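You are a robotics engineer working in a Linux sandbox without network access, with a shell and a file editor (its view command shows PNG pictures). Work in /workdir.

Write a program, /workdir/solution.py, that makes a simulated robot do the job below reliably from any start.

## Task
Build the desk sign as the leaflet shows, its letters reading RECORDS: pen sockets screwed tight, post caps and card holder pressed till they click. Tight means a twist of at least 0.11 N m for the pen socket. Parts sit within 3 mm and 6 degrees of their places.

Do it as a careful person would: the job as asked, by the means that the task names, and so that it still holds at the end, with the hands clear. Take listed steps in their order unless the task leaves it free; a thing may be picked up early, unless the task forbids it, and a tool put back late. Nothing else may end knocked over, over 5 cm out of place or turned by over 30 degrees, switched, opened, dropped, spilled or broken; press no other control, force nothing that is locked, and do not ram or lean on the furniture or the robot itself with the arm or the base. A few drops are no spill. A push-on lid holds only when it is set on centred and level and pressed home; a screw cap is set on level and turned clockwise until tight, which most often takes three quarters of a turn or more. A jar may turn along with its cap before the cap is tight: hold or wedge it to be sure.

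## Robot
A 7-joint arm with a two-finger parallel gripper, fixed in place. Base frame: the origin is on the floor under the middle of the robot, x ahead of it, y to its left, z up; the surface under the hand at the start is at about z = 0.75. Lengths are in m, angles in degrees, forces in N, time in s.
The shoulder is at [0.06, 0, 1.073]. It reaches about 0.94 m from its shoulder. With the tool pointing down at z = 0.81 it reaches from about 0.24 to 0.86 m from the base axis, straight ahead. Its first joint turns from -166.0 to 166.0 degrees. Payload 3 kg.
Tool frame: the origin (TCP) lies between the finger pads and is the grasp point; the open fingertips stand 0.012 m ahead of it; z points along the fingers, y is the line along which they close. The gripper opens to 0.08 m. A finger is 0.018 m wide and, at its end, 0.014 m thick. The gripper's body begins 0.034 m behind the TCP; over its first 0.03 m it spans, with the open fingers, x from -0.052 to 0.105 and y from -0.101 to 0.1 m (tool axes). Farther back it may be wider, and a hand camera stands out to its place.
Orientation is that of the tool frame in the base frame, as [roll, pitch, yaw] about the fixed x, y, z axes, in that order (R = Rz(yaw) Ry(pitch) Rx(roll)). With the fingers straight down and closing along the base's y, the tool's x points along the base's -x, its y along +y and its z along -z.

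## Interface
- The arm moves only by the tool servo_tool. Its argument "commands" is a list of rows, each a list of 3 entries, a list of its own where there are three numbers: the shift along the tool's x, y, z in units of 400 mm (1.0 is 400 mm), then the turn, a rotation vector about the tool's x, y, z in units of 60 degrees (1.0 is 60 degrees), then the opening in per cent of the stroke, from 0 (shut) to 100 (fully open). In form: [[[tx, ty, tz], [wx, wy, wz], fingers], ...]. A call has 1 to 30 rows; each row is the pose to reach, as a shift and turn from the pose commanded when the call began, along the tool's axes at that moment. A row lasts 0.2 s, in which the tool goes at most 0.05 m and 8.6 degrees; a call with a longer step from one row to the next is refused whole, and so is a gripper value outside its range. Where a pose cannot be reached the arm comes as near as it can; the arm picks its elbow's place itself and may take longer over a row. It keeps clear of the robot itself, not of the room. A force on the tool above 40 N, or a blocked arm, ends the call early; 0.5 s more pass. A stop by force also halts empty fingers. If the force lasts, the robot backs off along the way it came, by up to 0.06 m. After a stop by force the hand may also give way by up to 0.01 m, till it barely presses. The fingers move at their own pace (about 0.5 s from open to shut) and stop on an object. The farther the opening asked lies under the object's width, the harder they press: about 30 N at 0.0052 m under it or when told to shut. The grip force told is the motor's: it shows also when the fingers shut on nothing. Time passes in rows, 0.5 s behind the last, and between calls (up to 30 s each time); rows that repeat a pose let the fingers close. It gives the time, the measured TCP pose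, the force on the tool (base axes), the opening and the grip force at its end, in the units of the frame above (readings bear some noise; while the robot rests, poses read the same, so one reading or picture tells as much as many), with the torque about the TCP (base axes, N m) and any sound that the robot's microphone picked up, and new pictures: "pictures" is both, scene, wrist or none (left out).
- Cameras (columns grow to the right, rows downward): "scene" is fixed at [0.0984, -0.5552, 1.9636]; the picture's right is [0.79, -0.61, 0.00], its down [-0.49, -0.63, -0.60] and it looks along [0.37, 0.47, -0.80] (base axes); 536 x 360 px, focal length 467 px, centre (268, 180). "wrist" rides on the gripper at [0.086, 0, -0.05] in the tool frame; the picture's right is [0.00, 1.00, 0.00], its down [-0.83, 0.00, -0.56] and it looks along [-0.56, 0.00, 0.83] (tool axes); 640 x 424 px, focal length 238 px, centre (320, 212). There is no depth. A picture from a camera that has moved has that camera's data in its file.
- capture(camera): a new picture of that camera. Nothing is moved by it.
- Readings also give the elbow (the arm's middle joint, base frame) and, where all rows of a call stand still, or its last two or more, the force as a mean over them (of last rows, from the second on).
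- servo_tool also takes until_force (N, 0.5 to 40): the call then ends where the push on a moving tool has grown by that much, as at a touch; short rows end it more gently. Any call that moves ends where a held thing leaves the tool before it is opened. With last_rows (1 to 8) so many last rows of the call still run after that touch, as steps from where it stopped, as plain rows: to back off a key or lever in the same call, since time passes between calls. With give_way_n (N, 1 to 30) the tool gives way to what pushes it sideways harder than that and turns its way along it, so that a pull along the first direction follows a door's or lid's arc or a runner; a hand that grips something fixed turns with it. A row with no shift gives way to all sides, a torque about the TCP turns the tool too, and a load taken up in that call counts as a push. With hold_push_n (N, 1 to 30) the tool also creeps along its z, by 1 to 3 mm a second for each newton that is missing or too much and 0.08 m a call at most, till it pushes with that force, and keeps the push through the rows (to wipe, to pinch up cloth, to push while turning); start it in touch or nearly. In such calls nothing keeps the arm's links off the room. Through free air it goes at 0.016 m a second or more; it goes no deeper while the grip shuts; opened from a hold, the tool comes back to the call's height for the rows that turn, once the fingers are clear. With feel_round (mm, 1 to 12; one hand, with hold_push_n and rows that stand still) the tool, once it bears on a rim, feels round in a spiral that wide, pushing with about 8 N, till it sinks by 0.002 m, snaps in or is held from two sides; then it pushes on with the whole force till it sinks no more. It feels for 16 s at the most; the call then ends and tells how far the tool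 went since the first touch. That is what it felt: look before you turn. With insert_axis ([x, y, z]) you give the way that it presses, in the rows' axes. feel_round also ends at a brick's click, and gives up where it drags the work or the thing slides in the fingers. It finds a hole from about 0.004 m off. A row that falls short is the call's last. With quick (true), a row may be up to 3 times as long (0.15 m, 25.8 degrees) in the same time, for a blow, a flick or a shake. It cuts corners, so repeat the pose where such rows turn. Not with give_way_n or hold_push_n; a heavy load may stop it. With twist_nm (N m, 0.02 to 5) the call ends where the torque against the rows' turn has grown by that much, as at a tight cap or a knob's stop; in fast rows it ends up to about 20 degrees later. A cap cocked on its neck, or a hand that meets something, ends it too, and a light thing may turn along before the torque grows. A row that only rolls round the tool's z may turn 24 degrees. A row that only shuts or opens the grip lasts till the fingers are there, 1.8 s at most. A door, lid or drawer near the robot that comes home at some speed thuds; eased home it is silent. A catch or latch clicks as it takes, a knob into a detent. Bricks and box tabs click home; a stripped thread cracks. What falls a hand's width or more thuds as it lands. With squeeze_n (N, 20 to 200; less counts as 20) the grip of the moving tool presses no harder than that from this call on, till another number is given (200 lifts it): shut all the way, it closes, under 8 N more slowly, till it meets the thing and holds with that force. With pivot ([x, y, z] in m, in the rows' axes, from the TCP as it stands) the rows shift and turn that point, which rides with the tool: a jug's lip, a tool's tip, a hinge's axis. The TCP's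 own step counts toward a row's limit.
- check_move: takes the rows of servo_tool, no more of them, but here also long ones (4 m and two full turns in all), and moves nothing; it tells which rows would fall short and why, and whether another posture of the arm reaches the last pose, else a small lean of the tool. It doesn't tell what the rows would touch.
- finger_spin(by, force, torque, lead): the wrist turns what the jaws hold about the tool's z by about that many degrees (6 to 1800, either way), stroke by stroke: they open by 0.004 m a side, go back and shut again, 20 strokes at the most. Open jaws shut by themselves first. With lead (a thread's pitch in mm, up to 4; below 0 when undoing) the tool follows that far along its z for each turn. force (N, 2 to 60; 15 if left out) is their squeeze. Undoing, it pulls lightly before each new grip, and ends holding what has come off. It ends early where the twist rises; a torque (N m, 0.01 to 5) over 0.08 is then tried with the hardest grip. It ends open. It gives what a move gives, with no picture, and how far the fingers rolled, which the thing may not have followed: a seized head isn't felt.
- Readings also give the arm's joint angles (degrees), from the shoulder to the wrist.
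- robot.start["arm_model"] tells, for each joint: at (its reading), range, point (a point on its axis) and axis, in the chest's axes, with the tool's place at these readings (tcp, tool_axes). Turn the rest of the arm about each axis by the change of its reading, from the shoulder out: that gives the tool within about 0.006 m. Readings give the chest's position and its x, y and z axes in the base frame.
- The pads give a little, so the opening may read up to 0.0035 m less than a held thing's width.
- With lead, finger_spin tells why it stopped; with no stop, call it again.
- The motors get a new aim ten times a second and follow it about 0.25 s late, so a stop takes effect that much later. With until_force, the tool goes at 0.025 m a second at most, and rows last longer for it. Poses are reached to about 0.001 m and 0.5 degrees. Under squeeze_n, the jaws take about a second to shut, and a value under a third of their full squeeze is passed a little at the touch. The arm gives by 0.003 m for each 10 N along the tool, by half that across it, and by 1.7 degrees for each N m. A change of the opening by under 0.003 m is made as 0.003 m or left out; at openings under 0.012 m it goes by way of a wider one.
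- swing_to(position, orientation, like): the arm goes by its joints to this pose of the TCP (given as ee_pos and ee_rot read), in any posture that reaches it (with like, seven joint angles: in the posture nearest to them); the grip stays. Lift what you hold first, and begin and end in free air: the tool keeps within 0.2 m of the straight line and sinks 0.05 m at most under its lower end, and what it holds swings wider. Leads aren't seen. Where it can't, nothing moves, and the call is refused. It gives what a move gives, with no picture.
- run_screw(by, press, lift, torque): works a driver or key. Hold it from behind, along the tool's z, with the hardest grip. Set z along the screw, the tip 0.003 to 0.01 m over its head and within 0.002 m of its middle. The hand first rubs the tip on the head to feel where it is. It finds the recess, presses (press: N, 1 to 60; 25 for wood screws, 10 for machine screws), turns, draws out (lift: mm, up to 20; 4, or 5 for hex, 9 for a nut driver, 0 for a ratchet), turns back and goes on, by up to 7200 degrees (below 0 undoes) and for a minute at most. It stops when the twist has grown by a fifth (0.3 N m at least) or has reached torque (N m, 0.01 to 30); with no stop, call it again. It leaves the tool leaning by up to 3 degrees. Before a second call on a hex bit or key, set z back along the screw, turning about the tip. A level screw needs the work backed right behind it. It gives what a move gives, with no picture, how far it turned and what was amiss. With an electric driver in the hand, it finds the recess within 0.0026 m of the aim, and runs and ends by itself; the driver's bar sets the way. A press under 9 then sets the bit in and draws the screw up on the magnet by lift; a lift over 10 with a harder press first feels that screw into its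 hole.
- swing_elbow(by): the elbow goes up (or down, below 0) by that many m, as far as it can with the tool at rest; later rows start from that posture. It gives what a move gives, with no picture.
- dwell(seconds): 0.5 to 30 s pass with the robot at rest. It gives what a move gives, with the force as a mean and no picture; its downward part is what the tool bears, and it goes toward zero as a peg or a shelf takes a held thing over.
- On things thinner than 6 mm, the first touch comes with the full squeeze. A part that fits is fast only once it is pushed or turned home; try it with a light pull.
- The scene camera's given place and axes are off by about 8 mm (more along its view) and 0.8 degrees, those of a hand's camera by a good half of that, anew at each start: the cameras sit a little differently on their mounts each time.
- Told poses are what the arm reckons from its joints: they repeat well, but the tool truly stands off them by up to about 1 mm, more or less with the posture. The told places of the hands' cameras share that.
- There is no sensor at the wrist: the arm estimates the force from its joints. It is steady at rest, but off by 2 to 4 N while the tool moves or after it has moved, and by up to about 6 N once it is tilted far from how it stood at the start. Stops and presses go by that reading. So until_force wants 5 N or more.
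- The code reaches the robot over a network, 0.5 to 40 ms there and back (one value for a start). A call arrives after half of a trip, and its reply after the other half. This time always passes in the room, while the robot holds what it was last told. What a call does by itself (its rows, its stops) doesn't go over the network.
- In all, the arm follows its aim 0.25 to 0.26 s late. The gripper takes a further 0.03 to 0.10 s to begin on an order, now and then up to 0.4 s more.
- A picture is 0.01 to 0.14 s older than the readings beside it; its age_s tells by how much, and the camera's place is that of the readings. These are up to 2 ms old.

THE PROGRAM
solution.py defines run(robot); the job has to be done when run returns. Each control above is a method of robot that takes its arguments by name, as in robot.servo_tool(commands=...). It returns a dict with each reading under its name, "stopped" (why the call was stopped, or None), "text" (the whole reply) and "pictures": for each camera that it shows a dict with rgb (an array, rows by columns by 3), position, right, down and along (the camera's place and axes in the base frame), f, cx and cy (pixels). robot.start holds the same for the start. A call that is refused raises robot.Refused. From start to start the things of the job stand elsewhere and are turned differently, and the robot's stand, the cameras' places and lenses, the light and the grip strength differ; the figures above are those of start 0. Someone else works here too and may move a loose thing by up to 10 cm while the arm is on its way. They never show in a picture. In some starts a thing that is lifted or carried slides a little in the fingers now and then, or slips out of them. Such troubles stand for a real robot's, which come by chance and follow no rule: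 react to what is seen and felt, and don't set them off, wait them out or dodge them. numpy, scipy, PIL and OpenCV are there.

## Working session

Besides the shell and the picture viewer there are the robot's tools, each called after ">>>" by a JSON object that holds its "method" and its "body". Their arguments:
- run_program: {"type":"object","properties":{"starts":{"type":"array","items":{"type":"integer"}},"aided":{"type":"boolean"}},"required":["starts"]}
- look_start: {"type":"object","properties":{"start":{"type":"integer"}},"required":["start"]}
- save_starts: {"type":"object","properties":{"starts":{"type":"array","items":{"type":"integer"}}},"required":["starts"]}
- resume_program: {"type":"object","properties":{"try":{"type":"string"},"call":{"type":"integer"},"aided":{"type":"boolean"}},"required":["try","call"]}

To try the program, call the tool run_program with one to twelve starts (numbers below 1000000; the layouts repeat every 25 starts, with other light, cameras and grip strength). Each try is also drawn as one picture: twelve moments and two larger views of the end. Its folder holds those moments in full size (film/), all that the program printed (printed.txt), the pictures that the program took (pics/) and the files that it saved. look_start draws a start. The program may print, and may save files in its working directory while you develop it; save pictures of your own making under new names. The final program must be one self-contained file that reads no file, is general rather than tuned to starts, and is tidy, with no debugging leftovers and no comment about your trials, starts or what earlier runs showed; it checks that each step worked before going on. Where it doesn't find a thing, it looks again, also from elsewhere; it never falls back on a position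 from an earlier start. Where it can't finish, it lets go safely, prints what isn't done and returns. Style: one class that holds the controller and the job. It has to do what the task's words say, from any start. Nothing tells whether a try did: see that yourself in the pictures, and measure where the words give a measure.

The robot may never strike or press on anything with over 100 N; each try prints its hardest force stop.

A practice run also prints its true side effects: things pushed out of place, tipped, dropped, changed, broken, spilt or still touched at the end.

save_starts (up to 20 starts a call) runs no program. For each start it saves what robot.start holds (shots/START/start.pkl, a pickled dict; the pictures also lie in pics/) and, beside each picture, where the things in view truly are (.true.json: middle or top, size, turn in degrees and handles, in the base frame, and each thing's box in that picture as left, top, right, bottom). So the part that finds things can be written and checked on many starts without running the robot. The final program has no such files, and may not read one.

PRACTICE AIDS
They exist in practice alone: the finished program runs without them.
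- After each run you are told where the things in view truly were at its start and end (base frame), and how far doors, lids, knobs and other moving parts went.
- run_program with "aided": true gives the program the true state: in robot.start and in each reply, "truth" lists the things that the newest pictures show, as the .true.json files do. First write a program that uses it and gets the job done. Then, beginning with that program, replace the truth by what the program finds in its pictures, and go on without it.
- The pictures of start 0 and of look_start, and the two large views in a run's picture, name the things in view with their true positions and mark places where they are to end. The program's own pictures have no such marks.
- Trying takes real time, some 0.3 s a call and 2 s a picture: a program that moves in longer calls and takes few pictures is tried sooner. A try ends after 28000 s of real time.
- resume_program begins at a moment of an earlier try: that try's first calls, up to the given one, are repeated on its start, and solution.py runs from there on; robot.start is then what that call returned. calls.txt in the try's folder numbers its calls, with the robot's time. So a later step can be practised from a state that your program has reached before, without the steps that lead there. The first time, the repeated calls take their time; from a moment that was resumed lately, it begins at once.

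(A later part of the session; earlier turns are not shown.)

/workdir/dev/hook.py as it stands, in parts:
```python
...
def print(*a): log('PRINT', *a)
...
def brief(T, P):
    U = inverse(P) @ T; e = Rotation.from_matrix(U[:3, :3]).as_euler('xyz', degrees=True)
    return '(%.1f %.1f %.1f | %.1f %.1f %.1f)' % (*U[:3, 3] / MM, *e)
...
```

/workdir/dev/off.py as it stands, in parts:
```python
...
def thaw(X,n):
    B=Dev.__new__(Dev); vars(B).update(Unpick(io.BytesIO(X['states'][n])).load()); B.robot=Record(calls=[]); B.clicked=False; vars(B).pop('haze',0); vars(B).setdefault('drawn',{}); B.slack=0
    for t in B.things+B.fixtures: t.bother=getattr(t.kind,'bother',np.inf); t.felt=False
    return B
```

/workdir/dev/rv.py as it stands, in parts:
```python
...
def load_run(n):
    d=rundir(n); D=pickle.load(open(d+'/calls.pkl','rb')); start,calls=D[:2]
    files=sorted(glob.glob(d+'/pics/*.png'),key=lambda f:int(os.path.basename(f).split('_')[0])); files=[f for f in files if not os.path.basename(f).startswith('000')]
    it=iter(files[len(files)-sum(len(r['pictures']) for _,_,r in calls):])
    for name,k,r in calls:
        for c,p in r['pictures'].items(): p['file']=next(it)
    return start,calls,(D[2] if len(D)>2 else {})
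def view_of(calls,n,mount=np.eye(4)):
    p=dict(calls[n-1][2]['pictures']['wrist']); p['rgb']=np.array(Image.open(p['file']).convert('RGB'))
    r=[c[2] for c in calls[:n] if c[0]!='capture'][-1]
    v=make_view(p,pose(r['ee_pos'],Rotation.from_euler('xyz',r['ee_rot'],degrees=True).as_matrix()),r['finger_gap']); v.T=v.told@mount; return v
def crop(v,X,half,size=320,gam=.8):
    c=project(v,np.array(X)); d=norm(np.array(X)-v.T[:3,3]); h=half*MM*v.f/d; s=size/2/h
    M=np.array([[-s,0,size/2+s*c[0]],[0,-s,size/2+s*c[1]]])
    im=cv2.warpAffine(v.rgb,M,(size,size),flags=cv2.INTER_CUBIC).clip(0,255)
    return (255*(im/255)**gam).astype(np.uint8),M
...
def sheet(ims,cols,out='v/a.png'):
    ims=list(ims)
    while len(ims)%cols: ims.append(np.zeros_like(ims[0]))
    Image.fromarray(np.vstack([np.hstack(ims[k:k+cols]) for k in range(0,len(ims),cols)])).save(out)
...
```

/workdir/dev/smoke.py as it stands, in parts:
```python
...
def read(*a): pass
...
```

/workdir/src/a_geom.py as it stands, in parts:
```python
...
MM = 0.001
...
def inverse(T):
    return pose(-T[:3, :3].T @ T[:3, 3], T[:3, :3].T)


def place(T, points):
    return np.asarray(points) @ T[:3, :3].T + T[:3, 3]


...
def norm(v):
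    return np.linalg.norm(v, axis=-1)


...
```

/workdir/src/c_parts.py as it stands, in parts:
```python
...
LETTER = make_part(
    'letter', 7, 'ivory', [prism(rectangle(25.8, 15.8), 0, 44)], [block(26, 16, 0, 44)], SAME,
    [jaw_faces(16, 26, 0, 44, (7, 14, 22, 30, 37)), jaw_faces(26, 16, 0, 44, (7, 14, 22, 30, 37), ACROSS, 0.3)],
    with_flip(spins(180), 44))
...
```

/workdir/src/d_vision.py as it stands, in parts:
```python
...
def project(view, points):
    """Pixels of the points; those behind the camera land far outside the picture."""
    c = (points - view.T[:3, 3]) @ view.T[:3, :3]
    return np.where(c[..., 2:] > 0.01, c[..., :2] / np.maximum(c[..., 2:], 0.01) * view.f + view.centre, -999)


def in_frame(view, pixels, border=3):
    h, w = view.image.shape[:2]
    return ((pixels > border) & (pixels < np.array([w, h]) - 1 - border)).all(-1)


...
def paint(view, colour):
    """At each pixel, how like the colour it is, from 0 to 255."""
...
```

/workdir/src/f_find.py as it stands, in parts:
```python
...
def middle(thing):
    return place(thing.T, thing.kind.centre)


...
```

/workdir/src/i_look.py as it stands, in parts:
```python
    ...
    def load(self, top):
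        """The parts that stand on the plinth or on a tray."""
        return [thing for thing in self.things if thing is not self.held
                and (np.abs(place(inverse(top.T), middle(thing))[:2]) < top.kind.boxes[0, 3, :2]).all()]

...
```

```bash
cd /workdir && cat dev/off.py dev/rv.py dev/se.py; grep -v "^     #" runs/026_start39/log.txt | cut -c1-420 | head -30; ls shots | head -40 | tr '\n' ' '
```

```text
"""exec this for offline work on a run: thaw(run, call) gives the builder's state."""
_n=__name__; __name__='x'
exec(open('dev/rv.py').read())
for _f in ['\n'.join(open(f).read() for f in sorted(glob.glob('src/[h-z]_*.py'))), open('dev/hook.py').read()]: exec(_f)
del print; __name__=_n
def thaw(X,n):
    B=Dev.__new__(Dev); vars(B).update(Unpick(io.BytesIO(X['states'][n])).load()); B.robot=Record(calls=[]); B.clicked=False; vars(B).pop('haze',0); vars(B).setdefault('drawn',{}); B.slack=0
    for t in B.things+B.fixtures: t.bother=getattr(t.kind,'bother',np.inf); t.felt=False
    return B
"""rv.py RUN [half=mm] N N ... : the pictures of those calls, cut round the fitted thing, with the fit drawn."""
import sys,pickle,glob,os
for f in sorted(glob.glob('src/[a-g]_*.py')): exec(compile(open(f).read(),f,'exec'))
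from PIL import Image
KIND={k.name:k for k in PARTS}
def rundir(n): 
    g=glob.glob(f'runs/{n}*' if '_' not in n else f'runs/{n}'); return g[0]
def load_run(n):
    d=rundir(n); D=pickle.load(open(d+'/calls.pkl','rb')); start,calls=D[:2]
    files=sorted(glob.glob(d+'/pics/*.png'),key=lambda f:int(os.path.basename(f).split('_')[0])); files=[f for f in files if not os.path.basename(f).startswith('000')]
    it=iter(files[len(files)-sum(len(r['pictures']) for _,_,r in calls):])
    for name,k,r in calls:
        for c,p in r['pictures'].items(): p['file']=next(it)
    return start,calls,(D[2] if len(D)>2 else {})
def view_of(calls,n,mount=np.eye(4)):
    p=dict(calls[n-1][2]['pictures']['wrist']); p['rgb']=np.array(Image.open(p['file']).convert('RGB'))
    r=[c[2] for c in calls[:n] if c[0]!='capture'][-1]
    v=make_view(p,pose(r['ee_pos'],Rotation.from_euler('xyz',r['ee_rot'],degrees=True).as_matrix()),r['finger_gap']); v.T=v.told@mount; return v
def crop(v,X,half,size=320,gam=.8):
    c=project(v,np.array(X)); d=norm(np.array(X)-v.T[:3,3]); h=half*MM*v.f/d; s=size/2/h
    M=np.array([[-s,0,size/2+s*c[0]],[0,-s,size/2+s*c[1]]])
    im=cv2.warpAffine(v.rgb,M,(size,size),flags=cv2.INTER_CUBIC).clip(0,255)
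    return (255*(im/255)**gam).astype(np.uint8),M
def dots(im,M,sh,T,v,col=(255,0,255),blockers=NO_BOXES):
    for p in edges_in_view(sh,T,v,blockers).pixels: cv2.circle(im,tuple(np.round(M@[*p,1]).astype(int).tolist()),1 if len(im)>330 else 0,col,-1)
def sheet(ims,cols,out='v/a.png'):
    ims=list(ims)
    while len(ims)%cols: ims.append(np.zeros_like(ims[0]))
    Image.fromarray(np.vstack([np.hstack(ims[k:k+cols]) for k in range(0,len(ims),cols)])).save(out)
if __name__=='__main__':
    start,calls,X=load_run(sys.argv[1]); a=sys.argv[2:]; o=dict(x.split('=') for x in a if '=' in x); ims=[]
    size=int(o.get('size',320))
    for n in [int(x) for x in a if '=' not in x]:
        n=next(k for k in range(n,len(calls)+1) if 'wrist' in calls[k-1][2]['pictures'])
        v=view_of(calls,n,X.get('mount',np.eye(4))); tr=[t for t in X.get('trace',[]) if t[0]==n]
        if o.get('full'): im=np.ascontiguousarray(v.rgb[::-1,::-1]); M=np.array([[-1,0,639],[0,-1,423.]])
        else: im,M=crop(v,place(tr[0][2],KIND[tr[0][1]].centre) if tr and tr[0][1] in KIND else v.tool[:3,3],float(o.get('half',50)),size)
        for _,name,T in tr*int(o.get('dots',1)): dots(im,M,KIND.get(name,PLINTH),T,v,(255,0,255) if name in KIND else (0,255,0))
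        cv2.putText(im,str(n),(2,12),0,.45,(0,255,255)); ims.append(im)
    sheet(ims,min(len(ims),int(o.get('cols',2 if o.get('full') else 1280//size))))
"""se.py RUN state from to : searches again, offline, with the captures of these calls"""
exec(open('dev/off.py').read())
start,calls,X=load_run(sys.argv[1]); s,a,b=map(int,sys.argv[2:5]); B=thaw(X,s); P=B.site
views=[view_of(calls,n,B.mount) for n in range(a,b+1) if calls[n-1][0]=='capture' and 'wrist' in calls[n-1][2]['pictures']]
for v in views: v.gains=B.gains
print(len(views),'views; missing',[k.name for k in PARTS if B.missing(k)])
ad=SignBuilder.adopt
def adopt(s,g,least,v):
    g=list(g)
    for t in sorted(g,key=lambda t:-t.score)[:4]: print('   guess',t.kind.name,'%.2f'%t.score,brief(t.T,P))
    k=len(s.things); ad(s,g,least,v)
    for t in s.things[k:]: print('FOUND',t.kind.name,'%.2f'%t.score,brief(t.T,P))
Dev.adopt=adopt
t0=time.time(); B.search(views,PARTS); print('%.0fs'%(time.time()-t0))
SURVEY #56 plinth [0.6356 0.0093 0.75  ] -90.0  plate:0.84 d pack:0.82 ue pen:0.74 letter:0.73 post:0.72 post:0.68 letter:0.67 ed pen:0.66 letter:0.62 letter:0.52 letter:0.48 st cap:0.75 st cap:0.73 holder:0.72 socket:0.70 ip pot:0.66 inkpot:0.64 socket:0.64 missing ['letter']
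STEP #56 0 pen socket  
   refit #59 pen socket 0.57 (372.7 32.3 24.9 | -90.0 0.0 145.9) [0.9 0.5 0.0 | 0.0 -0.0 -1.5] [ 0.3 -0.3]
  TAKE #59 pen socket   (372.7 32.3 24.9 | -90.0 0.0 145.9) tool (358.1 10.8 32.6 | 180.0 -15.0 55.9) open 28 cost 11.2 aside cpu 32
   refit #63 pen socket 0.56 (372.0 30.8 24.9 | -90.0 0.0 146.2) [-0.6 -1.6 0.0 | -0.0 0.0 0.3] [ 0.9 -0.6]
   refit #66 pen socket 0.09 (372.0 30.8 24.9 | -90.0 0.0 146.2) [0.0 0.0 0.0 | 0.0 0.0 0.0] [ 0.9 -0.6]
  FORGET #67 pen socket (372.0 30.8 24.9 | -90.0 0.0 146.2)
PRINT the fingers did not close on the pen socket
STEP #69 0 pen socket  
   follow #77 plinth 0.36 [-0.2 -0.9 -0.0 | -0.0 -0.0 0.3]
   follow #77 tray 0.00 [0.0 0.0 0.0 | 0.0 0.0 0.0]
   follow #77 tray 0.72 [0.3 -0.3 -0.0 | -0.0 -0.0 0.0]
  FOUND #77 pen socket 0.73 (382.2 31.7 24.9 | 90.0 0.0 148.9)
  SEEK #77 pen socket 1 -> 0
   refit #80 pen socket 0.61 (407.5 73.3 24.9 | -90.0 0.0 149.4) [0.6 0.4 -0.0 | 0.0 -0.0 0.4] [ 0.2 -0.3]
  TAKE #80 pen socket   (407.5 73.3 24.9 | -90.0 0.0 149.4) tool (385.5 36.2 36.5 | -180.0 15.0 -120.6) open 28 cost 14.6 aside cpu 43
   refit #82 pen socket 0.44 (407.1 73.9 24.9 | -90.0 0.0 149.9) [-0.2 0.5 -0.0 | 0.0 -0.0 0.6] [ 0.4 -0.9]
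   refit #85 pen socket 0.53 (407.9 74.9 24.9 | -90.0 0.0 148.8) [0.4 1.2 0.0 | -0.0 0.0 -1.1] [ 0.3 -1.7]
ne 2193, in run
    self.build()
    ~~~~~~~~~~^^
  File "solution.py", line 2163, in build
    self.attempt(self.work_on, seat)
    ~~~~~~~~~~~~^^^^^^^^^^^^^^^^^^^^
  File "solution.py", line 2142, in attempt
    return action()
  File "solution.py", line 2140, in <lambda>
    for action in (lambda: step(*details), self.recover):
                           ~~~~^^^^^^^^^^
  File "solution.py", line 2247, in work_on
0 1 10 11 12 13 14 15 16 17 18 19 2 20 21 22 23 24 3 4 5 6 7 8 9 
```

```bash
cd /workdir && cat > dev/t25.py <<'EOF'
"""t25.py RUN... : the survey's things against the truth of the layout"""
exec(open('dev/off.py').read())
import json
for r in sys.argv[1:]:
    start,calls,X=load_run(r); n=min(X['states']); B=thaw(X,n); P=B.site
    lay=int(r.split('start')[1])%25
    tr={}
    for f in glob.glob(f'shots/{lay}/**/*.true.json',recursive=True):
        d=json.load(open(f)); 
        for t in (d if isinstance(d,list) else d.get('things',d)): tr[t['name']+str(t.get('middle'))]=t
    for t in tr.values():
        m=t.get('middle')
        if m is None: continue
        d=min(norm(middle(x)-m) for x in B.things)
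        if d>0.006 and 'letter' in t['name']: print(r,t['name'],np.round(place(inverse(P),np.array(m))/MM),t.get('size'),t.get('turn'),'%.0f'%(d/MM))
    for x in B.things:
        if x.kind is LETTER: print('   ',brief(x.T,P),'%.2f'%x.score)
EOF
ls shots/1 shots/1/* | head; OMP_NUM_THREADS=1 python dev/t25.py 026_start26 026_start39
```

```text
shots/1/start.pkl

shots/1:
pics
start.pkl

shots/1/pics:
000_scene.json
000_scene.png
000_scene.true.json
    (-265.2 -4.1 8.0 | 0.0 0.0 0.5) 0.83
    (-325.1 -4.1 8.0 | 0.0 0.0 -0.0) 0.83
    (-295.1 -69.2 8.0 | 0.0 0.0 -0.5) 0.74
    (-415.2 -69.4 8.0 | 0.0 0.0 -1.7) 0.61
    (-224.5 -158.8 -0.0 | 0.0 0.0 -108.9) 0.67
    (-72.1 -4.7 22.4 | -5.0 -1.2 91.5) 0.46
    (-265.5 -4.5 8.0 | 0.0 0.0 1.4) 0.73
    (-325.4 -4.4 8.0 | 0.0 0.0 -0.2) 0.67
    (-295.6 -69.8 8.0 | 0.0 0.0 0.6) 0.62
    (-355.6 -69.7 8.0 | 0.0 0.0 -0.6) 0.52
    (-415.6 -69.6 8.0 | 0.0 0.0 -0.7) 0.48
```

```bash
cd /workdir && python - <<'EOF'
import json
d=json.load(open('shots/14/pics/000_scene.true.json')); print(type(d), str(d)[:900])
for l in (1,14):
    d=json.load(open(f'shots/{l}/pics/000_scene.true.json'))
    for t in (d if isinstance(d,list) else d['things']):
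        if 'letter' in str(t)[:40]: print(l,str(t)[:200])
EOF
cat src/c_parts.py
```

```text
<class 'dict'> {'time_s': 0.0, 'things': [{'name': 'sign plinth', 'centre': [0.635, 0.01, 0.766], 'size': [0.32, 0.16, 0.033], 'yaw': -90.0, 'tilt': 0, 'foot_top_z': [0.75, 0.783], 'box': [240, 166, 340, 270]}, {'name': 'letter block', 'centre': [0.565, 0.365, 0.78], 'size': [0.026, 0.016, 0.044], 'yaw': -90.0, 'tilt': 0, 'foot_top_z': [0.758, 0.802], 'box': [213, 133, 221, 148]}, {'name': 'letter block', 'centre': [0.63, 0.335, 0.78], 'size': [0.026, 0.016, 0.044], 'yaw': -90.0, 'tilt': 0, 'foot_top_z': [0.758, 0.802], 'box': [235, 132, 243, 147]}, {'name': 'letter block', 'centre': [0.465, 0.235, 0.772], 'size': [0.026, 0.016, 0.044], 'yaw': 102.0, 'tilt': 0, 'foot_top_z': [0.75, 0.794], 'box': [199, 172, 209, 188]}, {'name': 'letter block', 'centre': [0.565, 0.425, 0.78], 'size': [0.026, 0.016, 0.044], 'yaw': -90.0, 'tilt': 0, 'foot_top_z': [0.758, 0.802], 'box': [206, 121, 214, 136]}, {'name': 'let
1 {'name': 'letter block', 'centre': [0.759, 0.263, 0.763], 'size': [0.026, 0.016, 0.044], 'yaw': 0.0, 'tilt': 90, 'foot_top_z': [0.75, 0.776], 'box': [276, 114, 291, 128]}
1 {'name': 'letter block', 'centre': [0.58, 0.335, 0.78], 'size': [0.026, 0.016, 0.044], 'yaw': -90.0, 'tilt': 0, 'foot_top_z': [0.758, 0.802], 'box': [210, 112, 219, 130]}
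1 {'name': 'letter block', 'centre': [0.426, 0.234, 0.772], 'size': [0.026, 0.016, 0.044], 'yaw': 160.0, 'tilt': 0, 'foot_top_z': [0.75, 0.794], 'box': [169, 154, 182, 172]}
1 {'name': 'letter block', 'centre': [0.515, 0.425, 0.78], 'size': [0.026, 0.016, 0.044], 'yaw': -90.0, 'tilt': 0, 'foot_top_z': [0.758, 0.802], 'box': [176, 106, 186, 120]}
1 {'name': 'letter block', 'centre': [0.58, 0.275, 0.78], 'size': [0.026, 0.016, 0.044], 'yaw': -90.0, 'tilt': 0, 'foot_top_z': [0.758, 0.802], 'box': [219, 123, 229, 142]}
1 {'name': 'letter block', 'centre': [0.741, 0.355, 0.772], 'size': [0.026, 0.016, 0.044], 'yaw': -154.0, 'tilt': 0, 'foot_top_z': [0.75, 0.794], 'box': [258, 95, 267, 110]}
1 {'name': 'letter block', 'centre': [0.515, 0.305, 0.78], 'size': [0.026, 0.016, 0.044], 'yaw': -90.0, 'tilt': 0, 'foot_top_z': [0.758, 0.802], 'box': [192, 125, 202, 143]}
14 {'name': 'letter block', 'centre': [0.565, 0.365, 0.78], 'size': [0.026, 0.016, 0.044], 'yaw': -90.0, 'tilt': 0, 'foot_top_z': [0.758, 0.802], 'box': [213, 133, 221, 148]}
14 {'name': 'letter block', 'centre': [0.63, 0.335, 0.78], 'size': [0.026, 0.016, 0.044], 'yaw': -90.0, 'tilt': 0, 'foot_top_z': [0.758, 0.802], 'box': [235, 132, 243, 147]}
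14 {'name': 'letter block', 'centre': [0.465, 0.235, 0.772], 'size': [0.026, 0.016, 0.044], 'yaw': 102.0, 'tilt': 0, 'foot_top_z': [0.75, 0.794], 'box': [199, 172, 209, 188]}
14 {'name': 'letter block', 'centre': [0.565, 0.425, 0.78], 'size': [0.026, 0.016, 0.044], 'yaw': -90.0, 'tilt': 0, 'foot_top_z': [0.758, 0.802], 'box': [206, 121, 214, 136]}
14 {'name': 'letter block', 'centre': [0.63, 0.275, 0.78], 'size': [0.026, 0.016, 0.044], 'yaw': -90.0, 'tilt': 0, 'foot_top_z': [0.758, 0.802], 'box': [243, 144, 251, 159]}
14 {'name': 'letter block', 'centre': [0.793, 0.42, 0.772], 'size': [0.026, 0.016, 0.044], 'yaw': -14.0, 'tilt': 0, 'foot_top_z': [0.75, 0.794], 'box': [267, 104, 276, 117]}
14 {'name': 'letter block', 'centre': [0.565, 0.305, 0.78], 'size': [0.026, 0.016, 0.044], 'yaw': -90.0, 'tilt': 0, 'foot_top_z': [0.758, 0.802], 'box': [220, 144, 229, 160]}

# ---------------------------------------------------------------- the things
# Sizes are in mm. A thing's frame has its origin under its middle, z up and y to its back.

DESK = 0.75
NO_BOXES = np.zeros((0, 4, 4))
SAME = np.eye(4)[None]


def make_shape(edges, boxes, hides_itself=False, round=False, pivot=None, **more):
    boxes = np.vstack(boxes)
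    ends = corners(boxes)
    centre = (ends.min(0) + ends.max(0)) / 2
    return Record(edges=np.vstack(edges), boxes=boxes, hides_itself=hides_itself, round=round, centre=centre,
                  pivot=centre if pivot is None else pivot, size=np.ptp(ends, axis=0), **more)


PLINTH_TOP, TRAY_TOP = 24, 14
SLOTS = [(40 * k, -60) for k in range(-3, 4)]
STUDS = [(76, -6), (130, -6)]
POST_HOLES = [(-89.5, 58), (89.5, 58)]
POT_SEAT, HOLDER_SEAT, INKPOT_SEAT = (-126, -6), (-51, -6), (20, -6)

PLINTH = make_shape(
    [recess(rectangle(27, 17, *slot), 14, 22) for slot in SLOTS]
    + [recess(rectangle(19.4, 19.4, *hole), 8, 22) for hole in POST_HOLES]
    + [recess(outline, 16, 22) for outline in (
        circle(37, *POT_SEAT), rectangle(51, 31.2, *HOLDER_SEAT), rectangle(32, 25.1, *INKPOT_SEAT))]
    + [moved_edges(at(*stud), prism(circle(6.2), PLINTH_TOP, 32.3)[::2]) for stud in STUDS],
    [block(320, 160, 0, PLINTH_TOP)] + [block(6, 6, 0, 33, at(*stud)) for stud in STUDS])

LETTER_TRAY = make_shape([prism(rectangle(260, 240), 0, TRAY_TOP, 4)], [block(260, 240, 0, TRAY_TOP)])
FITTINGS_TRAY = make_shape(
    [LETTER_TRAY.edges, prism(rectangle(109, 29, -65, 85), TRAY_TOP, 32, 4),
     prism(rectangle(109, 29, 70, 85), TRAY_TOP, 50, 4)],
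    [LETTER_TRAY.boxes, block(110, 30, 0, 32, at(-65, 85)), block(110, 30, 0, 50, at(70, 85))], True)

SLOPE = turn('x', 52.5)
LEAFLET = make_shape(
    [moved_edges(SLOPE, edge_rows([*a, 4], [*b, 4], UP, UP, HOLLOW, -out, 4))
     for a, b, out, _ in sides(rectangle(425, 320, 0, 162))],
    [box((-214, 214), (0, 335), (-200, 5), SLOPE)])

# Seen from the plinth: the desk, and the room that the hand leaves to what else stands on it.
SURROUNDINGS = np.vstack([
    box((-1500, 1500), (-500, 900), (-100, 0)), box((0, 400), (0, 470), (0, 100), at(494, -55, 0, -5)),
    box((-900, -520), (150, 420), (0, 90)), box((-900, 900), (360, 900), (0, 330))])


def spins(step):
    return np.array([turn('z', angle) for angle in range(0, 360, step)])


def with_flip(poses, height):
    """The poses, and the same with the part end over end."""
    return np.vstack([poses, poses @ at(z=height) @ turn('x', 180)])


def jaw_faces(width, breadth, low, high, heights, frame=np.eye(4), cost=0.0):
    """Two faces to grip, width apart along the frame's y; the heights are where on them."""
    return Record(width=width * MM, breadth=breadth, low=low, high=high, heights=heights, frame=frame, cost=cost)


def make_part(name, count, colour, edges, boxes, twins, faces, ways=SAME, hides_itself=False, **more):
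    """Twins are the turns that leave a part the same; ways are those that only keep its outline."""
    more = {'fill': 0.75, 'probes': (7,), 'squeeze': 200, 'bother': 6, 'wobble': 0.01, 'labels': ' ',
            'prints': [], 'tells': [], **more}
    return make_shape(edges, boxes, hides_itself, len(twins) > 4, name=name, count=count, colour=colour,
                      twins=twins, ways=ways, faces=faces, cache={}, **more)


ACROSS = turn('z', 90)
HOLDER_SECTION = [(-15, 0), (15, 0), (15, 34), (7, 34), (7, 12), (-7, 12), (-7, 34), (-15, 34)]

SOCKET = make_part(
    'pen socket', 2, 'brass', [prism(circle(22), 0, 48)], [drum(22, 0, 48)], spins(15),
    [jaw_faces(22, 8, 0, 48, (8, 16, 24, 32, 40)),
     jaw_faces(48, 16, -8, 8, (0,), at(z=24) @ turn('x', 90), 1.5)], with_flip(SAME, 48))
POST = make_part(
    'post', 2, 'steel', [prism(rectangle(18, 18), 0, 88, 3)], [block(18, 18, 0, 88)], SAME,
    [jaw_faces(18, 18, 0, 88, (10, 27, 44, 61, 78), frame, cost) for frame, cost in ((np.eye(4), 0), (ACROSS, 0.3))],
    with_flip(spins(90), 88), fill=0.2, probes=(10, 84))
PLATE = make_part(
    'name plate', 1, 'teal', [prism(rectangle(172, 5), 0, 60, 4)], [block(172, 5, 0, 60)], spins(180),
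    [jaw_faces(5, 130, 0, 60, (10, 30, 48), at(-21))], with_flip(SAME, 60), fill=0.4, bother=np.inf)
CAP = make_part(
    'post cap', 2, 'brass', [prism(rectangle(25, 25), 0, 14)], [block(25, 25, 0, 14)], spins(90),
    [jaw_faces(25, 25, 0, 14, (7,))], with_flip(SAME, 14))
HOLDER = make_part(
    'card holder', 1, 'grey',
    [moved_edges(ACROSS @ turn('x', 90), prism(HOLDER_SECTION, -25, 25)),
     *(edge_rows([*a, 12], [*b, 12], out, out, HOLLOW) for a, b, out, _ in sides(rectangle(50, 30)))],
    [block(50, 30, 0, 12), box((-25, 25), (-15, -7), (0, 34)), box((-25, 25), (7, 15), (0, 34))], spins(180),
    [jaw_faces(30, 50, 0, 34, (10, 17, 24)), jaw_faces(50, 8, 0, 34, (10, 17, 24), ACROSS @ at(11), 0.5)],
    hides_itself=True)
INKPOT = make_part(
    'inkpot', 1, 'violet', [prism(rectangle(29, 22.3), 0, 37), prism(circle(21), 37, 53.5)],
    [block(30, 23, 0, 38), drum(21, 38, 54)], spins(180),
    [jaw_faces(23, 28, 0, 37, (12, 20, 28)), jaw_faces(30, 21, 0, 37, (12, 20, 28), ACROSS, 0.3)],
    hides_itself=True, fill=0.3)
POT = make_part(
    'clip pot', 1, 'orange', [prism(circle(35.7), 0, 34)], [drum(36, 0, 34)], spins(15),
    [jaw_faces(36, 8, 0, 34, (10, 17, 24))], with_flip(SAME, 34))
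PACK = make_part(
    'card pack', 1, 'mint', [prism(rectangle(88, 12), 0, 52, 3)], [block(88, 12, 0, 52)], spins(180),
    [jaw_faces(12, 88, 0, 52, (10, 26, 42)), jaw_faces(52, 12, -44, 44, (-32, 0, 32), at(z=26) @ turn('y', 90) @ ACROSS, 3.0)],
    with_flip(SAME, 52), squeeze=20, bother=20)
LETTER = make_part(
    'letter', 7, 'ivory', [prism(rectangle(25.8, 15.8), 0, 44)], [block(26, 16, 0, 44)], SAME,
    [jaw_faces(16, 26, 0, 44, (7, 14, 22, 30, 37)), jaw_faces(26, 16, 0, 44, (7, 14, 22, 30, 37), ACROSS, 0.3)],
    with_flip(spins(180), 44))
RED_PEN, BLUE_PEN = (make_part(
    f'{colour} pen', 1, colour, [barrel(10, 10, 16, 100), barrel(10, 7.4, 100, 131), mouth(circle(7), 131.5)],
    [drum(10, 0, 132)], spins(15), [jaw_faces(10, 8, 0, 132, (66, 92, 112))], with_flip(SAME, 132),
    bother=np.inf, wobble=3, pivot=33 * MM * UP)
    for colour in ('red', 'blue'))
PARTS = [PLATE, PACK, RED_PEN, BLUE_PEN, POST, INKPOT, POT, SOCKET, CAP, HOLDER, LETTER]

# Where the trays have seats for parts: the tray, the part and its pose in the tray.
BERTHS = ([(0, LETTER, at(x, -85, 8)) for x in (-90, -30, 30, 90)] + [(0, LETTER, at(x, -20, 8)) for x in (-60, 0, 60)]
          + [(0, POST, at(x, 48, 8)) for x in (-95, -40)]
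          + [(0, PLATE, at(0, 100, 8)), (1, PACK, at(-65, 85, 18))]
          + [(1, pen, at(x, 85, 18)) for x in (39, 99) for pen in (RED_PEN, BLUE_PEN)])
```

```bash
cd /workdir && cat src/d_vision.py; grep -n "TOUR" src/*.py | head -4
```

```text
# ---------------------------------------------------------------- pictures

# How far a fit may go from where it starts: shifts (mm) and turns (degrees), by x, y and z.
FREE, FLAT = (5, 5, 5, 10, 10, 10), (5, 5, 0.01, 0.01, 0.01, 10)


def make_view(picture, tool=None, gap=0.0):
    """A picture, as brightness and two hues, with its camera's told pose; the hand's goes by the tool's."""
    axes = np.array([picture['right'], picture['down'], picture['along']]).T
    told = pose(picture['position'], Rotation.from_matrix(axes).as_matrix()) if tool is None else tool @ CAMERA
    rgb = cv2.GaussianBlur(picture['rgb'].astype(np.float32), (0, 0), 0.7)
    hues = -np.diff(np.log(rgb + 20), axis=2)
    fingers = NO_BOXES if tool is None else moved_boxes(tool, finger_boxes(gap))
    return Record(rgb=picture['rgb'], image=np.dstack([1.7 * rgb.mean(2), 90 * hues]), told=told, T=told, tool=tool,
                  f=picture['f'], centre=np.array([picture['cx'], picture['cy']]) - 0.5, fingers=fingers,
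                  gains=np.ones(3), maps={})


def project(view, points):
    """Pixels of the points; those behind the camera land far outside the picture."""
    c = (points - view.T[:3, 3]) @ view.T[:3, :3]
    return np.where(c[..., 2:] > 0.01, c[..., :2] / np.maximum(c[..., 2:], 0.01) * view.f + view.centre, -999)


def in_frame(view, pixels, border=3):
    h, w = view.image.shape[:2]
    return ((pixels > border) & (pixels < np.array([w, h]) - 1 - border)).all(-1)


def sample(image, pixels):
    """The image at a two-dimensional array of pixels."""
    return cv2.remap(image, pixels.astype(np.float32), None, cv2.INTER_LINEAR)


def in_sight(view, points, blockers):
    eye = view.T[:3, 3]
    return (in_frame(view, project(view, points)) & ~hidden(eye, points, view.fingers, 0.5 * MM)
            & ~hidden(eye, points, blockers, -0.5 * MM))


def edges_in_view(shape, T, view, blockers, most=None):
    """The shape's edge points that show, with their pixels and normals in the picture.

    Bright is the side of the normal on which an edge is brighter, where that is known, and
    inward the side on which the shape lies, where the edge is part of its outline.
    """
    rows = shape.edges
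    sight = place(inverse(T), view.T[:3, 3]) - rows[:, :3]
    facing = ((rows[:, 6:9] * sight).sum(1) > 0).astype(int) + ((rows[:, 9:12] * sight).sum(1) > 0)
    keep = np.flatnonzero((facing >= rows[:, 12]) & (facing <= rows[:, 13]))
    if most and len(keep) > most:
        keep = keep[np.linspace(0, len(keep) - 1, most).astype(int)]
    X, whole = place(T, rows[keep, :3]), len(keep)
    shows = in_sight(view, X, blockers)
    if shape.hides_itself:
        shows &= ~hidden(view.T[:3, 3], X, moved_boxes(T, shape.boxes), -0.7 * MM)
    rows, facing, X = rows[keep[shows]], facing[keep[shows]], X[shows]
    steps = np.array([0 * X, rows[:, 3:6], rows[:, 14:17], -rows[:, 6:9] - rows[:, 9:12]])
    pixels, along, bright, inward = project(view, X + MM * steps @ T[:3, :3].T)
    normal = unit(along - pixels)[:, ::-1] * [-1, 1]
    bright, inward = (np.sign(((side - pixels) * normal).sum(1)) for side in (bright, inward))
    return Record(X=X, pixels=pixels, normal=normal, bright=bright, inward=inward * (facing == 1),
                  share=len(X) / max(whole, 1))


def seek_edges(view, edges, reach):
    """For each point, how far along its normal the picture has an edge, and how clear it is."""
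    steps = np.arange(-reach - 2, reach + 3)
    line = edges.pixels[:, None] + steps[:, None] * edges.normal[:, None]
    aside = edges.normal[:, None, ::-1] * [1, -1]
    before, on, after = (sample(view.image, line + k * aside) for k in (-1, 0, 1))
    profile = (before + on + after) / 3
    across, along = (profile[:, 2:] - profile[:, :-2]) / 2, (after - before)[:, 2:-2] / 2
    strength = norm(across) * (across[..., 0] * edges.bright[:, None] >= 0)
    left, mid, right = strength[:, :-2], strength[:, 1:-1], strength[:, 2:]
    square = np.maximum(mid ** 2 - 3 * norm(along) ** 2, 0)
    clear = square / (square + 4.0 ** 2) * (mid >= left) * (mid > right)
    best = (clear * mid ** 0.25 * np.exp(-0.5 * (steps[2:-2] / reach) ** 2)).argmax(1)
    left, mid, right, clear = (a[np.arange(len(best)), best] for a in (left, mid, right, clear))
    offset = best - reach + np.clip(0.5 * (right - left) / np.maximum(2 * mid - left - right, 1e-6), -1, 1)
    return offset, clear


def edge_equations(shape, T, view, blockers, reach):
    """Misfits (pixels) of the shape's edges, how each grows as its point moves, and weights."""
    edges = edges_in_view(shape, T, view, blockers, 400)
    if not len(edges.X):
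        return edges.X, edges.X, np.zeros(0), np.zeros(0)
    offset, clear = seek_edges(view, edges, reach)
    c = place(inverse(view.T), edges.X)
    rate = view.f / c[:, 2:] * np.c_[edges.normal, -(edges.normal * c[:, :2]).sum(1) / c[:, 2]]
    return edges.X, rate @ view.T[:3, :3].T, offset, clear / (1 + (offset / (0.35 * reach)) ** 2)


def fit(shape, T, views, blockers, leeway, reaches=(4, 3, 3, 2, 2, 2), axes=np.eye(3), barred=np.zeros(3)):
    """Moves the pose T, but not along barred, till the shape's edges lie on those of the pictures.

    Gives the pose, and the share of the edge points that found their edge.
    """
    hold = np.kron(np.eye(2), axes) / (np.array(leeway) * np.repeat([MM, np.radians(1)], 3))
    hold = np.c_[hold, np.r_[0, 0, 0, 1e4 * shape.round * T[:3, 2]], np.r_[1e6 * barred, 0, 0, 0]]
    hold, gone, match = hold @ hold.T, np.zeros(6), 0.0
    for reach in reaches:
        centre = place(T, shape.pivot)
        found = [edge_equations(shape, T, view, blockers, reach) for view in views]
        if sum(len(X) for X, _, _, _ in found) < 8:
            return T, 0.0
        X, rate, offset, weight = (np.concatenate(part) for part in zip(*found))
        J = np.c_[rate, np.cross(X - centre, rate)]
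        twist = np.linalg.solve(J.T * weight @ J + hold, J.T @ (weight * offset) - hold @ gone)
        T, gone, match = nudged(T, twist, centre), gone + twist, np.mean(np.minimum(1.5 * weight, 1))
    return T, match


def sighted(shape, T, view, blockers, doubt, turning, axes=np.eye(3)):
    """The pose T as one picture corrects it, and the share of the edges that match.

    A picture tells well in which direction a thing is, but not how far. That is settled by how
    much T is in doubt along each of the axes (mm).
    """
    sight = (place(T, shape.pivot) - view.T[:3, 3]) @ axes
    return fit(shape, T, [view], blockers, (4, 4, 4, *turning), (5, 4, 3, 2, 2), axes, axes @ unit(sight / np.square(doubt)))


def fit_mount(shape, T, views):
    """Fits the camera's true place on the hand to the open fingers and to a shape on the desk, and that shape's pose."""
    in_hand = [Record(**{**vars(view), 'T': CAMERA, 'fingers': NO_BOXES}) for view in views]
    fingers = best_start(OPEN_FINGERS, SAME, in_hand, NO_BOXES, grid(15, 1, range(-15, 16)), 50)[0]
    mount, freedom = inverse(fingers @ CAMERA) @ CAMERA, np.eye(12)[:, [0, 1, 5, 6, 7, 8, 9, 10, 11]]
    for view in views:
        view.T = view.told @ mount
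    T = best_start(shape, [T], views[:1], NO_BOXES, grid(20, 1), 200)[0]
    for reach in (8, 7, 6, 5, 4, 4, 3, 3, 2, 2, 2, 2):
        H, g = np.diag(np.tile(np.repeat([10 * MM, np.radians(1.0)], 3) ** -2.0, 2)), np.zeros(12)
        for what, where, view in [(shape, T, view) for view in views] + [(OPEN_FINGERS, SAME[0], view) for view in in_hand]:
            view.T = (view.told if what is shape else CAMERA) @ mount
            X, rate, offset, weight = edge_equations(what, where, view, NO_BOXES, reach)
            own, moves = rate @ view.T[:3, :3], rate * (what is shape)
            J = np.c_[moves, np.cross(X - T[:3, 3], moves), -own, -np.cross(place(inverse(view.T), X), own)]
            H, g = H + J.T * weight @ J, g + J.T @ (weight * offset)
        twist = freedom @ np.linalg.solve(freedom.T @ H @ freedom, freedom.T @ g)
        T, mount = nudged(T, twist[:6], T[:3, 3]), mount @ nudged(np.eye(4), twist[6:], np.zeros(3))
    for view in views:
        view.T = view.told @ mount
    return T, mount


def ramp(x, low, high):
    return np.clip((x - low) / (high - low), 0, 1)


WOOD = np.array([170.0, 138.0, 94.0])   # the colours are scaled so that the trays have this one
PAINTS = {                              # of log(red / green), log(green / blue) and brightness
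    'brass': lambda a, b, y: ramp(b - 1.5 * a, 0.22, 0.42) * ramp(b, 0.35, 0.55) * ramp(a, -0.1, -0.02),
    'orange': lambda a, b, y: ramp(a, 0.52, 0.68) * ramp(b / np.maximum(a, 0.1), 0.4, 0.55),
    'red': lambda a, b, y: ramp(a - b, 0.2, 0.5) * ramp(b, -0.15, -0.03),
    'violet': lambda a, b, y: ramp(a - 2 * b, 0.15, 0.45) * ramp(a + 0.1 * b, 0.02, 0.12) * ramp(b, 0.12, 0),
    'blue': lambda a, b, y: ramp(b, -0.15, -0.35) * ramp(a, 0.25, 0.1),
    'teal': lambda a, b, y: ramp(a, -0.08, -0.22) * ramp(b, -0.3, -0.15),
    'mint': lambda a, b, y: ramp(b - a, 0.15, 0.25) * ramp(a, 0.02, -0.05) * ramp(b, 0.04, 0.12),
    'ivory': lambda a, b, y: ramp(a + b, 0.45, 0.3) * ramp(b, -0.06, 0.03) * ramp(a, -0.12, -0.05) * ramp(y, 55, 85),
    'grey': lambda a, b, y: ramp(a + b, 0.35, 0.18) * ramp(a + b, -0.45, -0.3) * ramp(y, 40, 65),
    'steel': lambda a, b, y: ramp(a + b, 0.45, 0.25) * ramp(a + b, -0.5, -0.3) * ramp(y, 50, 80)}


def paint(view, colour):
    """At each pixel, how like the colour it is, from 0 to 255."""
    if colour not in view.maps:
        rgb = cv2.GaussianBlur(view.rgb.astype(np.float32), (0, 0), 0.8) * view.gains.astype(np.float32)
        a, b = -np.diff(np.log(rgb + 8), axis=2).transpose(2, 0, 1)
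        like = (255 * PAINTS[colour](a, b, rgb.mean(2))).astype(np.uint8)
        view.maps[colour] = cv2.morphologyEx(like, cv2.MORPH_CLOSE, np.ones((5, 5), np.uint8))
    return view.maps[colour]


def edge_field(view):
    """At each pixel, how clear an edge is and its doubled angle, as a vector."""
    if 'edges' not in view.maps:
        gx, gy = (cv2.Sobel(view.image, -1, 1 - k, k, scale=1 / 8) for k in (0, 1))
        xx, yy, xy = (cv2.GaussianBlur((a * b).sum(-1), (0, 0), 0.8) for a, b in ((gx, gx), (gy, gy), (gx, gy)))
        field = np.dstack([xx - yy, 2 * xy]) / (xx + yy + 7.0 ** 2)[..., None]
        view.maps['edges'] = cv2.GaussianBlur(field, (0, 0), 0.8)
    return view.maps['edges']


def votes(shape, T, views, blockers, shifts, most=70, by_colour=True):
    """For each shift of T, how well the shape's edges and its colour meet those of the pictures."""
    total, count = np.zeros(len(shifts)), 0.2 * most
    for view in views:
        edges = edges_in_view(shape, T, view, blockers, most)
        if len(edges.X):
            c = np.float32(place(inverse(view.T), edges.X)) + np.float32(shifts @ view.T[:3, :3])[:, None]
            pixels, (u, v) = c[..., :2] / c[..., 2:] * view.f + view.centre, edges.normal.T
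            total += sample(edge_field(view), pixels).reshape(len(shifts), -1) @ np.c_[u * u - v * v, 2 * u * v].ravel()
            count += len(edges.X)
            if by_colour and hasattr(shape, 'colour'):
                like, step = paint(view, shape.colour), 2.5 * edges.normal
                total += (sample(like, pixels + step) / 255 - sample(like, pixels - step) / 255) @ edges.inward
    return total / count


def grid(half, step, heights=(0,)):
    """Shifts up to half (mm) either way, at some heights."""
    line = np.arange(-int(half / step), int(half / step) + 1) * step
    return np.array(list(itertools.product(line, line, heights))) * MM


def best_start(shape, poses, views, blockers, shifts, most=70, by_colour=True):
    """The one of the poses, shifted, that the pictures vote for, and its vote."""
    tallies = np.array([votes(shape, T, views, blockers, shifts, most, by_colour) for T in poses])
    k, j = np.unravel_index(tallies.argmax(), tallies.shape)
    return shifted(poses[k], shifts[j]), tallies[k, j]
src/h_motion.py:4:TOUR = [((0, -170), (0, -230)), ((-230, -130), (-200, -230)), ((-380, -90), (-400, -200)), ((-380, 80), (-410, 0)),
src/i_look.py:39:        views, found = self.tour(TOUR, 270), []
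src/i_look.py:118:                views = self.tour(TOUR[::-1], 230) if wide else self.look_round(places[-1], 80, 220, 3)
```

```bash
cd /workdir && python - <<'EOF'
exec(open('dev/off.py').read())
start,calls,X=load_run('026_start39')
print([n for n in range(1,57) if calls[n-1][0]=='capture'])
start,calls,X=load_run('026_start26')
print([n for n in range(1,48) if calls[n-1][0]=='capture'])
EOF
```

```text
[3, 5, 8, 10, 13, 15, 18, 21, 24, 27, 32, 34, 39, 42, 44, 48, 51, 53, 56]
[3, 5, 8, 10, 13, 15, 17, 19, 22, 24, 27, 29, 31, 33, 36, 39, 42, 45, 47]
```

```bash
cd /workdir && cat > dev/t26.py <<'EOF'
"""t26.py RUN x y z : crops of all survey views round a point (plinth frame), with the colour's map"""
exec(open('dev/off.py').read())
start,calls,X=load_run(sys.argv[1]); n0=min(X['states']); B=thaw(X,n0); P=B.site
ns=[n for n in range(16,n0+1) if calls[n-1][0]=='capture']
ims=[]; a=list(map(float,sys.argv[3:]))
for pt in np.reshape(a,(-1,3)):
  p=place(P,pt*MM); vs=[]
  for n in ns:
    v=view_of(calls,n,B.mount); v.gains=B.gains
    if in_frame(v,project(v,p)): vs.append((norm(v.T[:3,3]-p),n,v))
  vs.sort(key=lambda t:t[0])
  row=[];row2=[]
  for d,n,v in (vs+vs[-1:]*4)[:4]:
    im,M=crop(v,p,60,160); cv2.putText(im,'%d %.0f'%(n,d/MM),(2,12),0,.45,(0,255,255)); row.append(im)
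    row2.append(np.dstack([cv2.warpAffine(paint(v,sys.argv[2]),M,(160,160))]*3))
  ims+=row+row2
sheet(ims,8)
EOF
OMP_NUM_THREADS=1 python dev/t26.py 026_start39 ivory -225 -170 22 -410 158 22 -355 -70 30; cp v/a.png v/b.png; OMP_NUM_THREADS=1 python dev/t26.py 026_start26 ivory -254 173 13 -345 156 22 -72 -5 40; python -c "
from PIL import Image; import numpy as np
Image.fromarray(np.vstack([np.array(Image.open(f'v/{x}.png')) for x in 'ba'])).save('v/a.png')"
```

```text
(no output)
```

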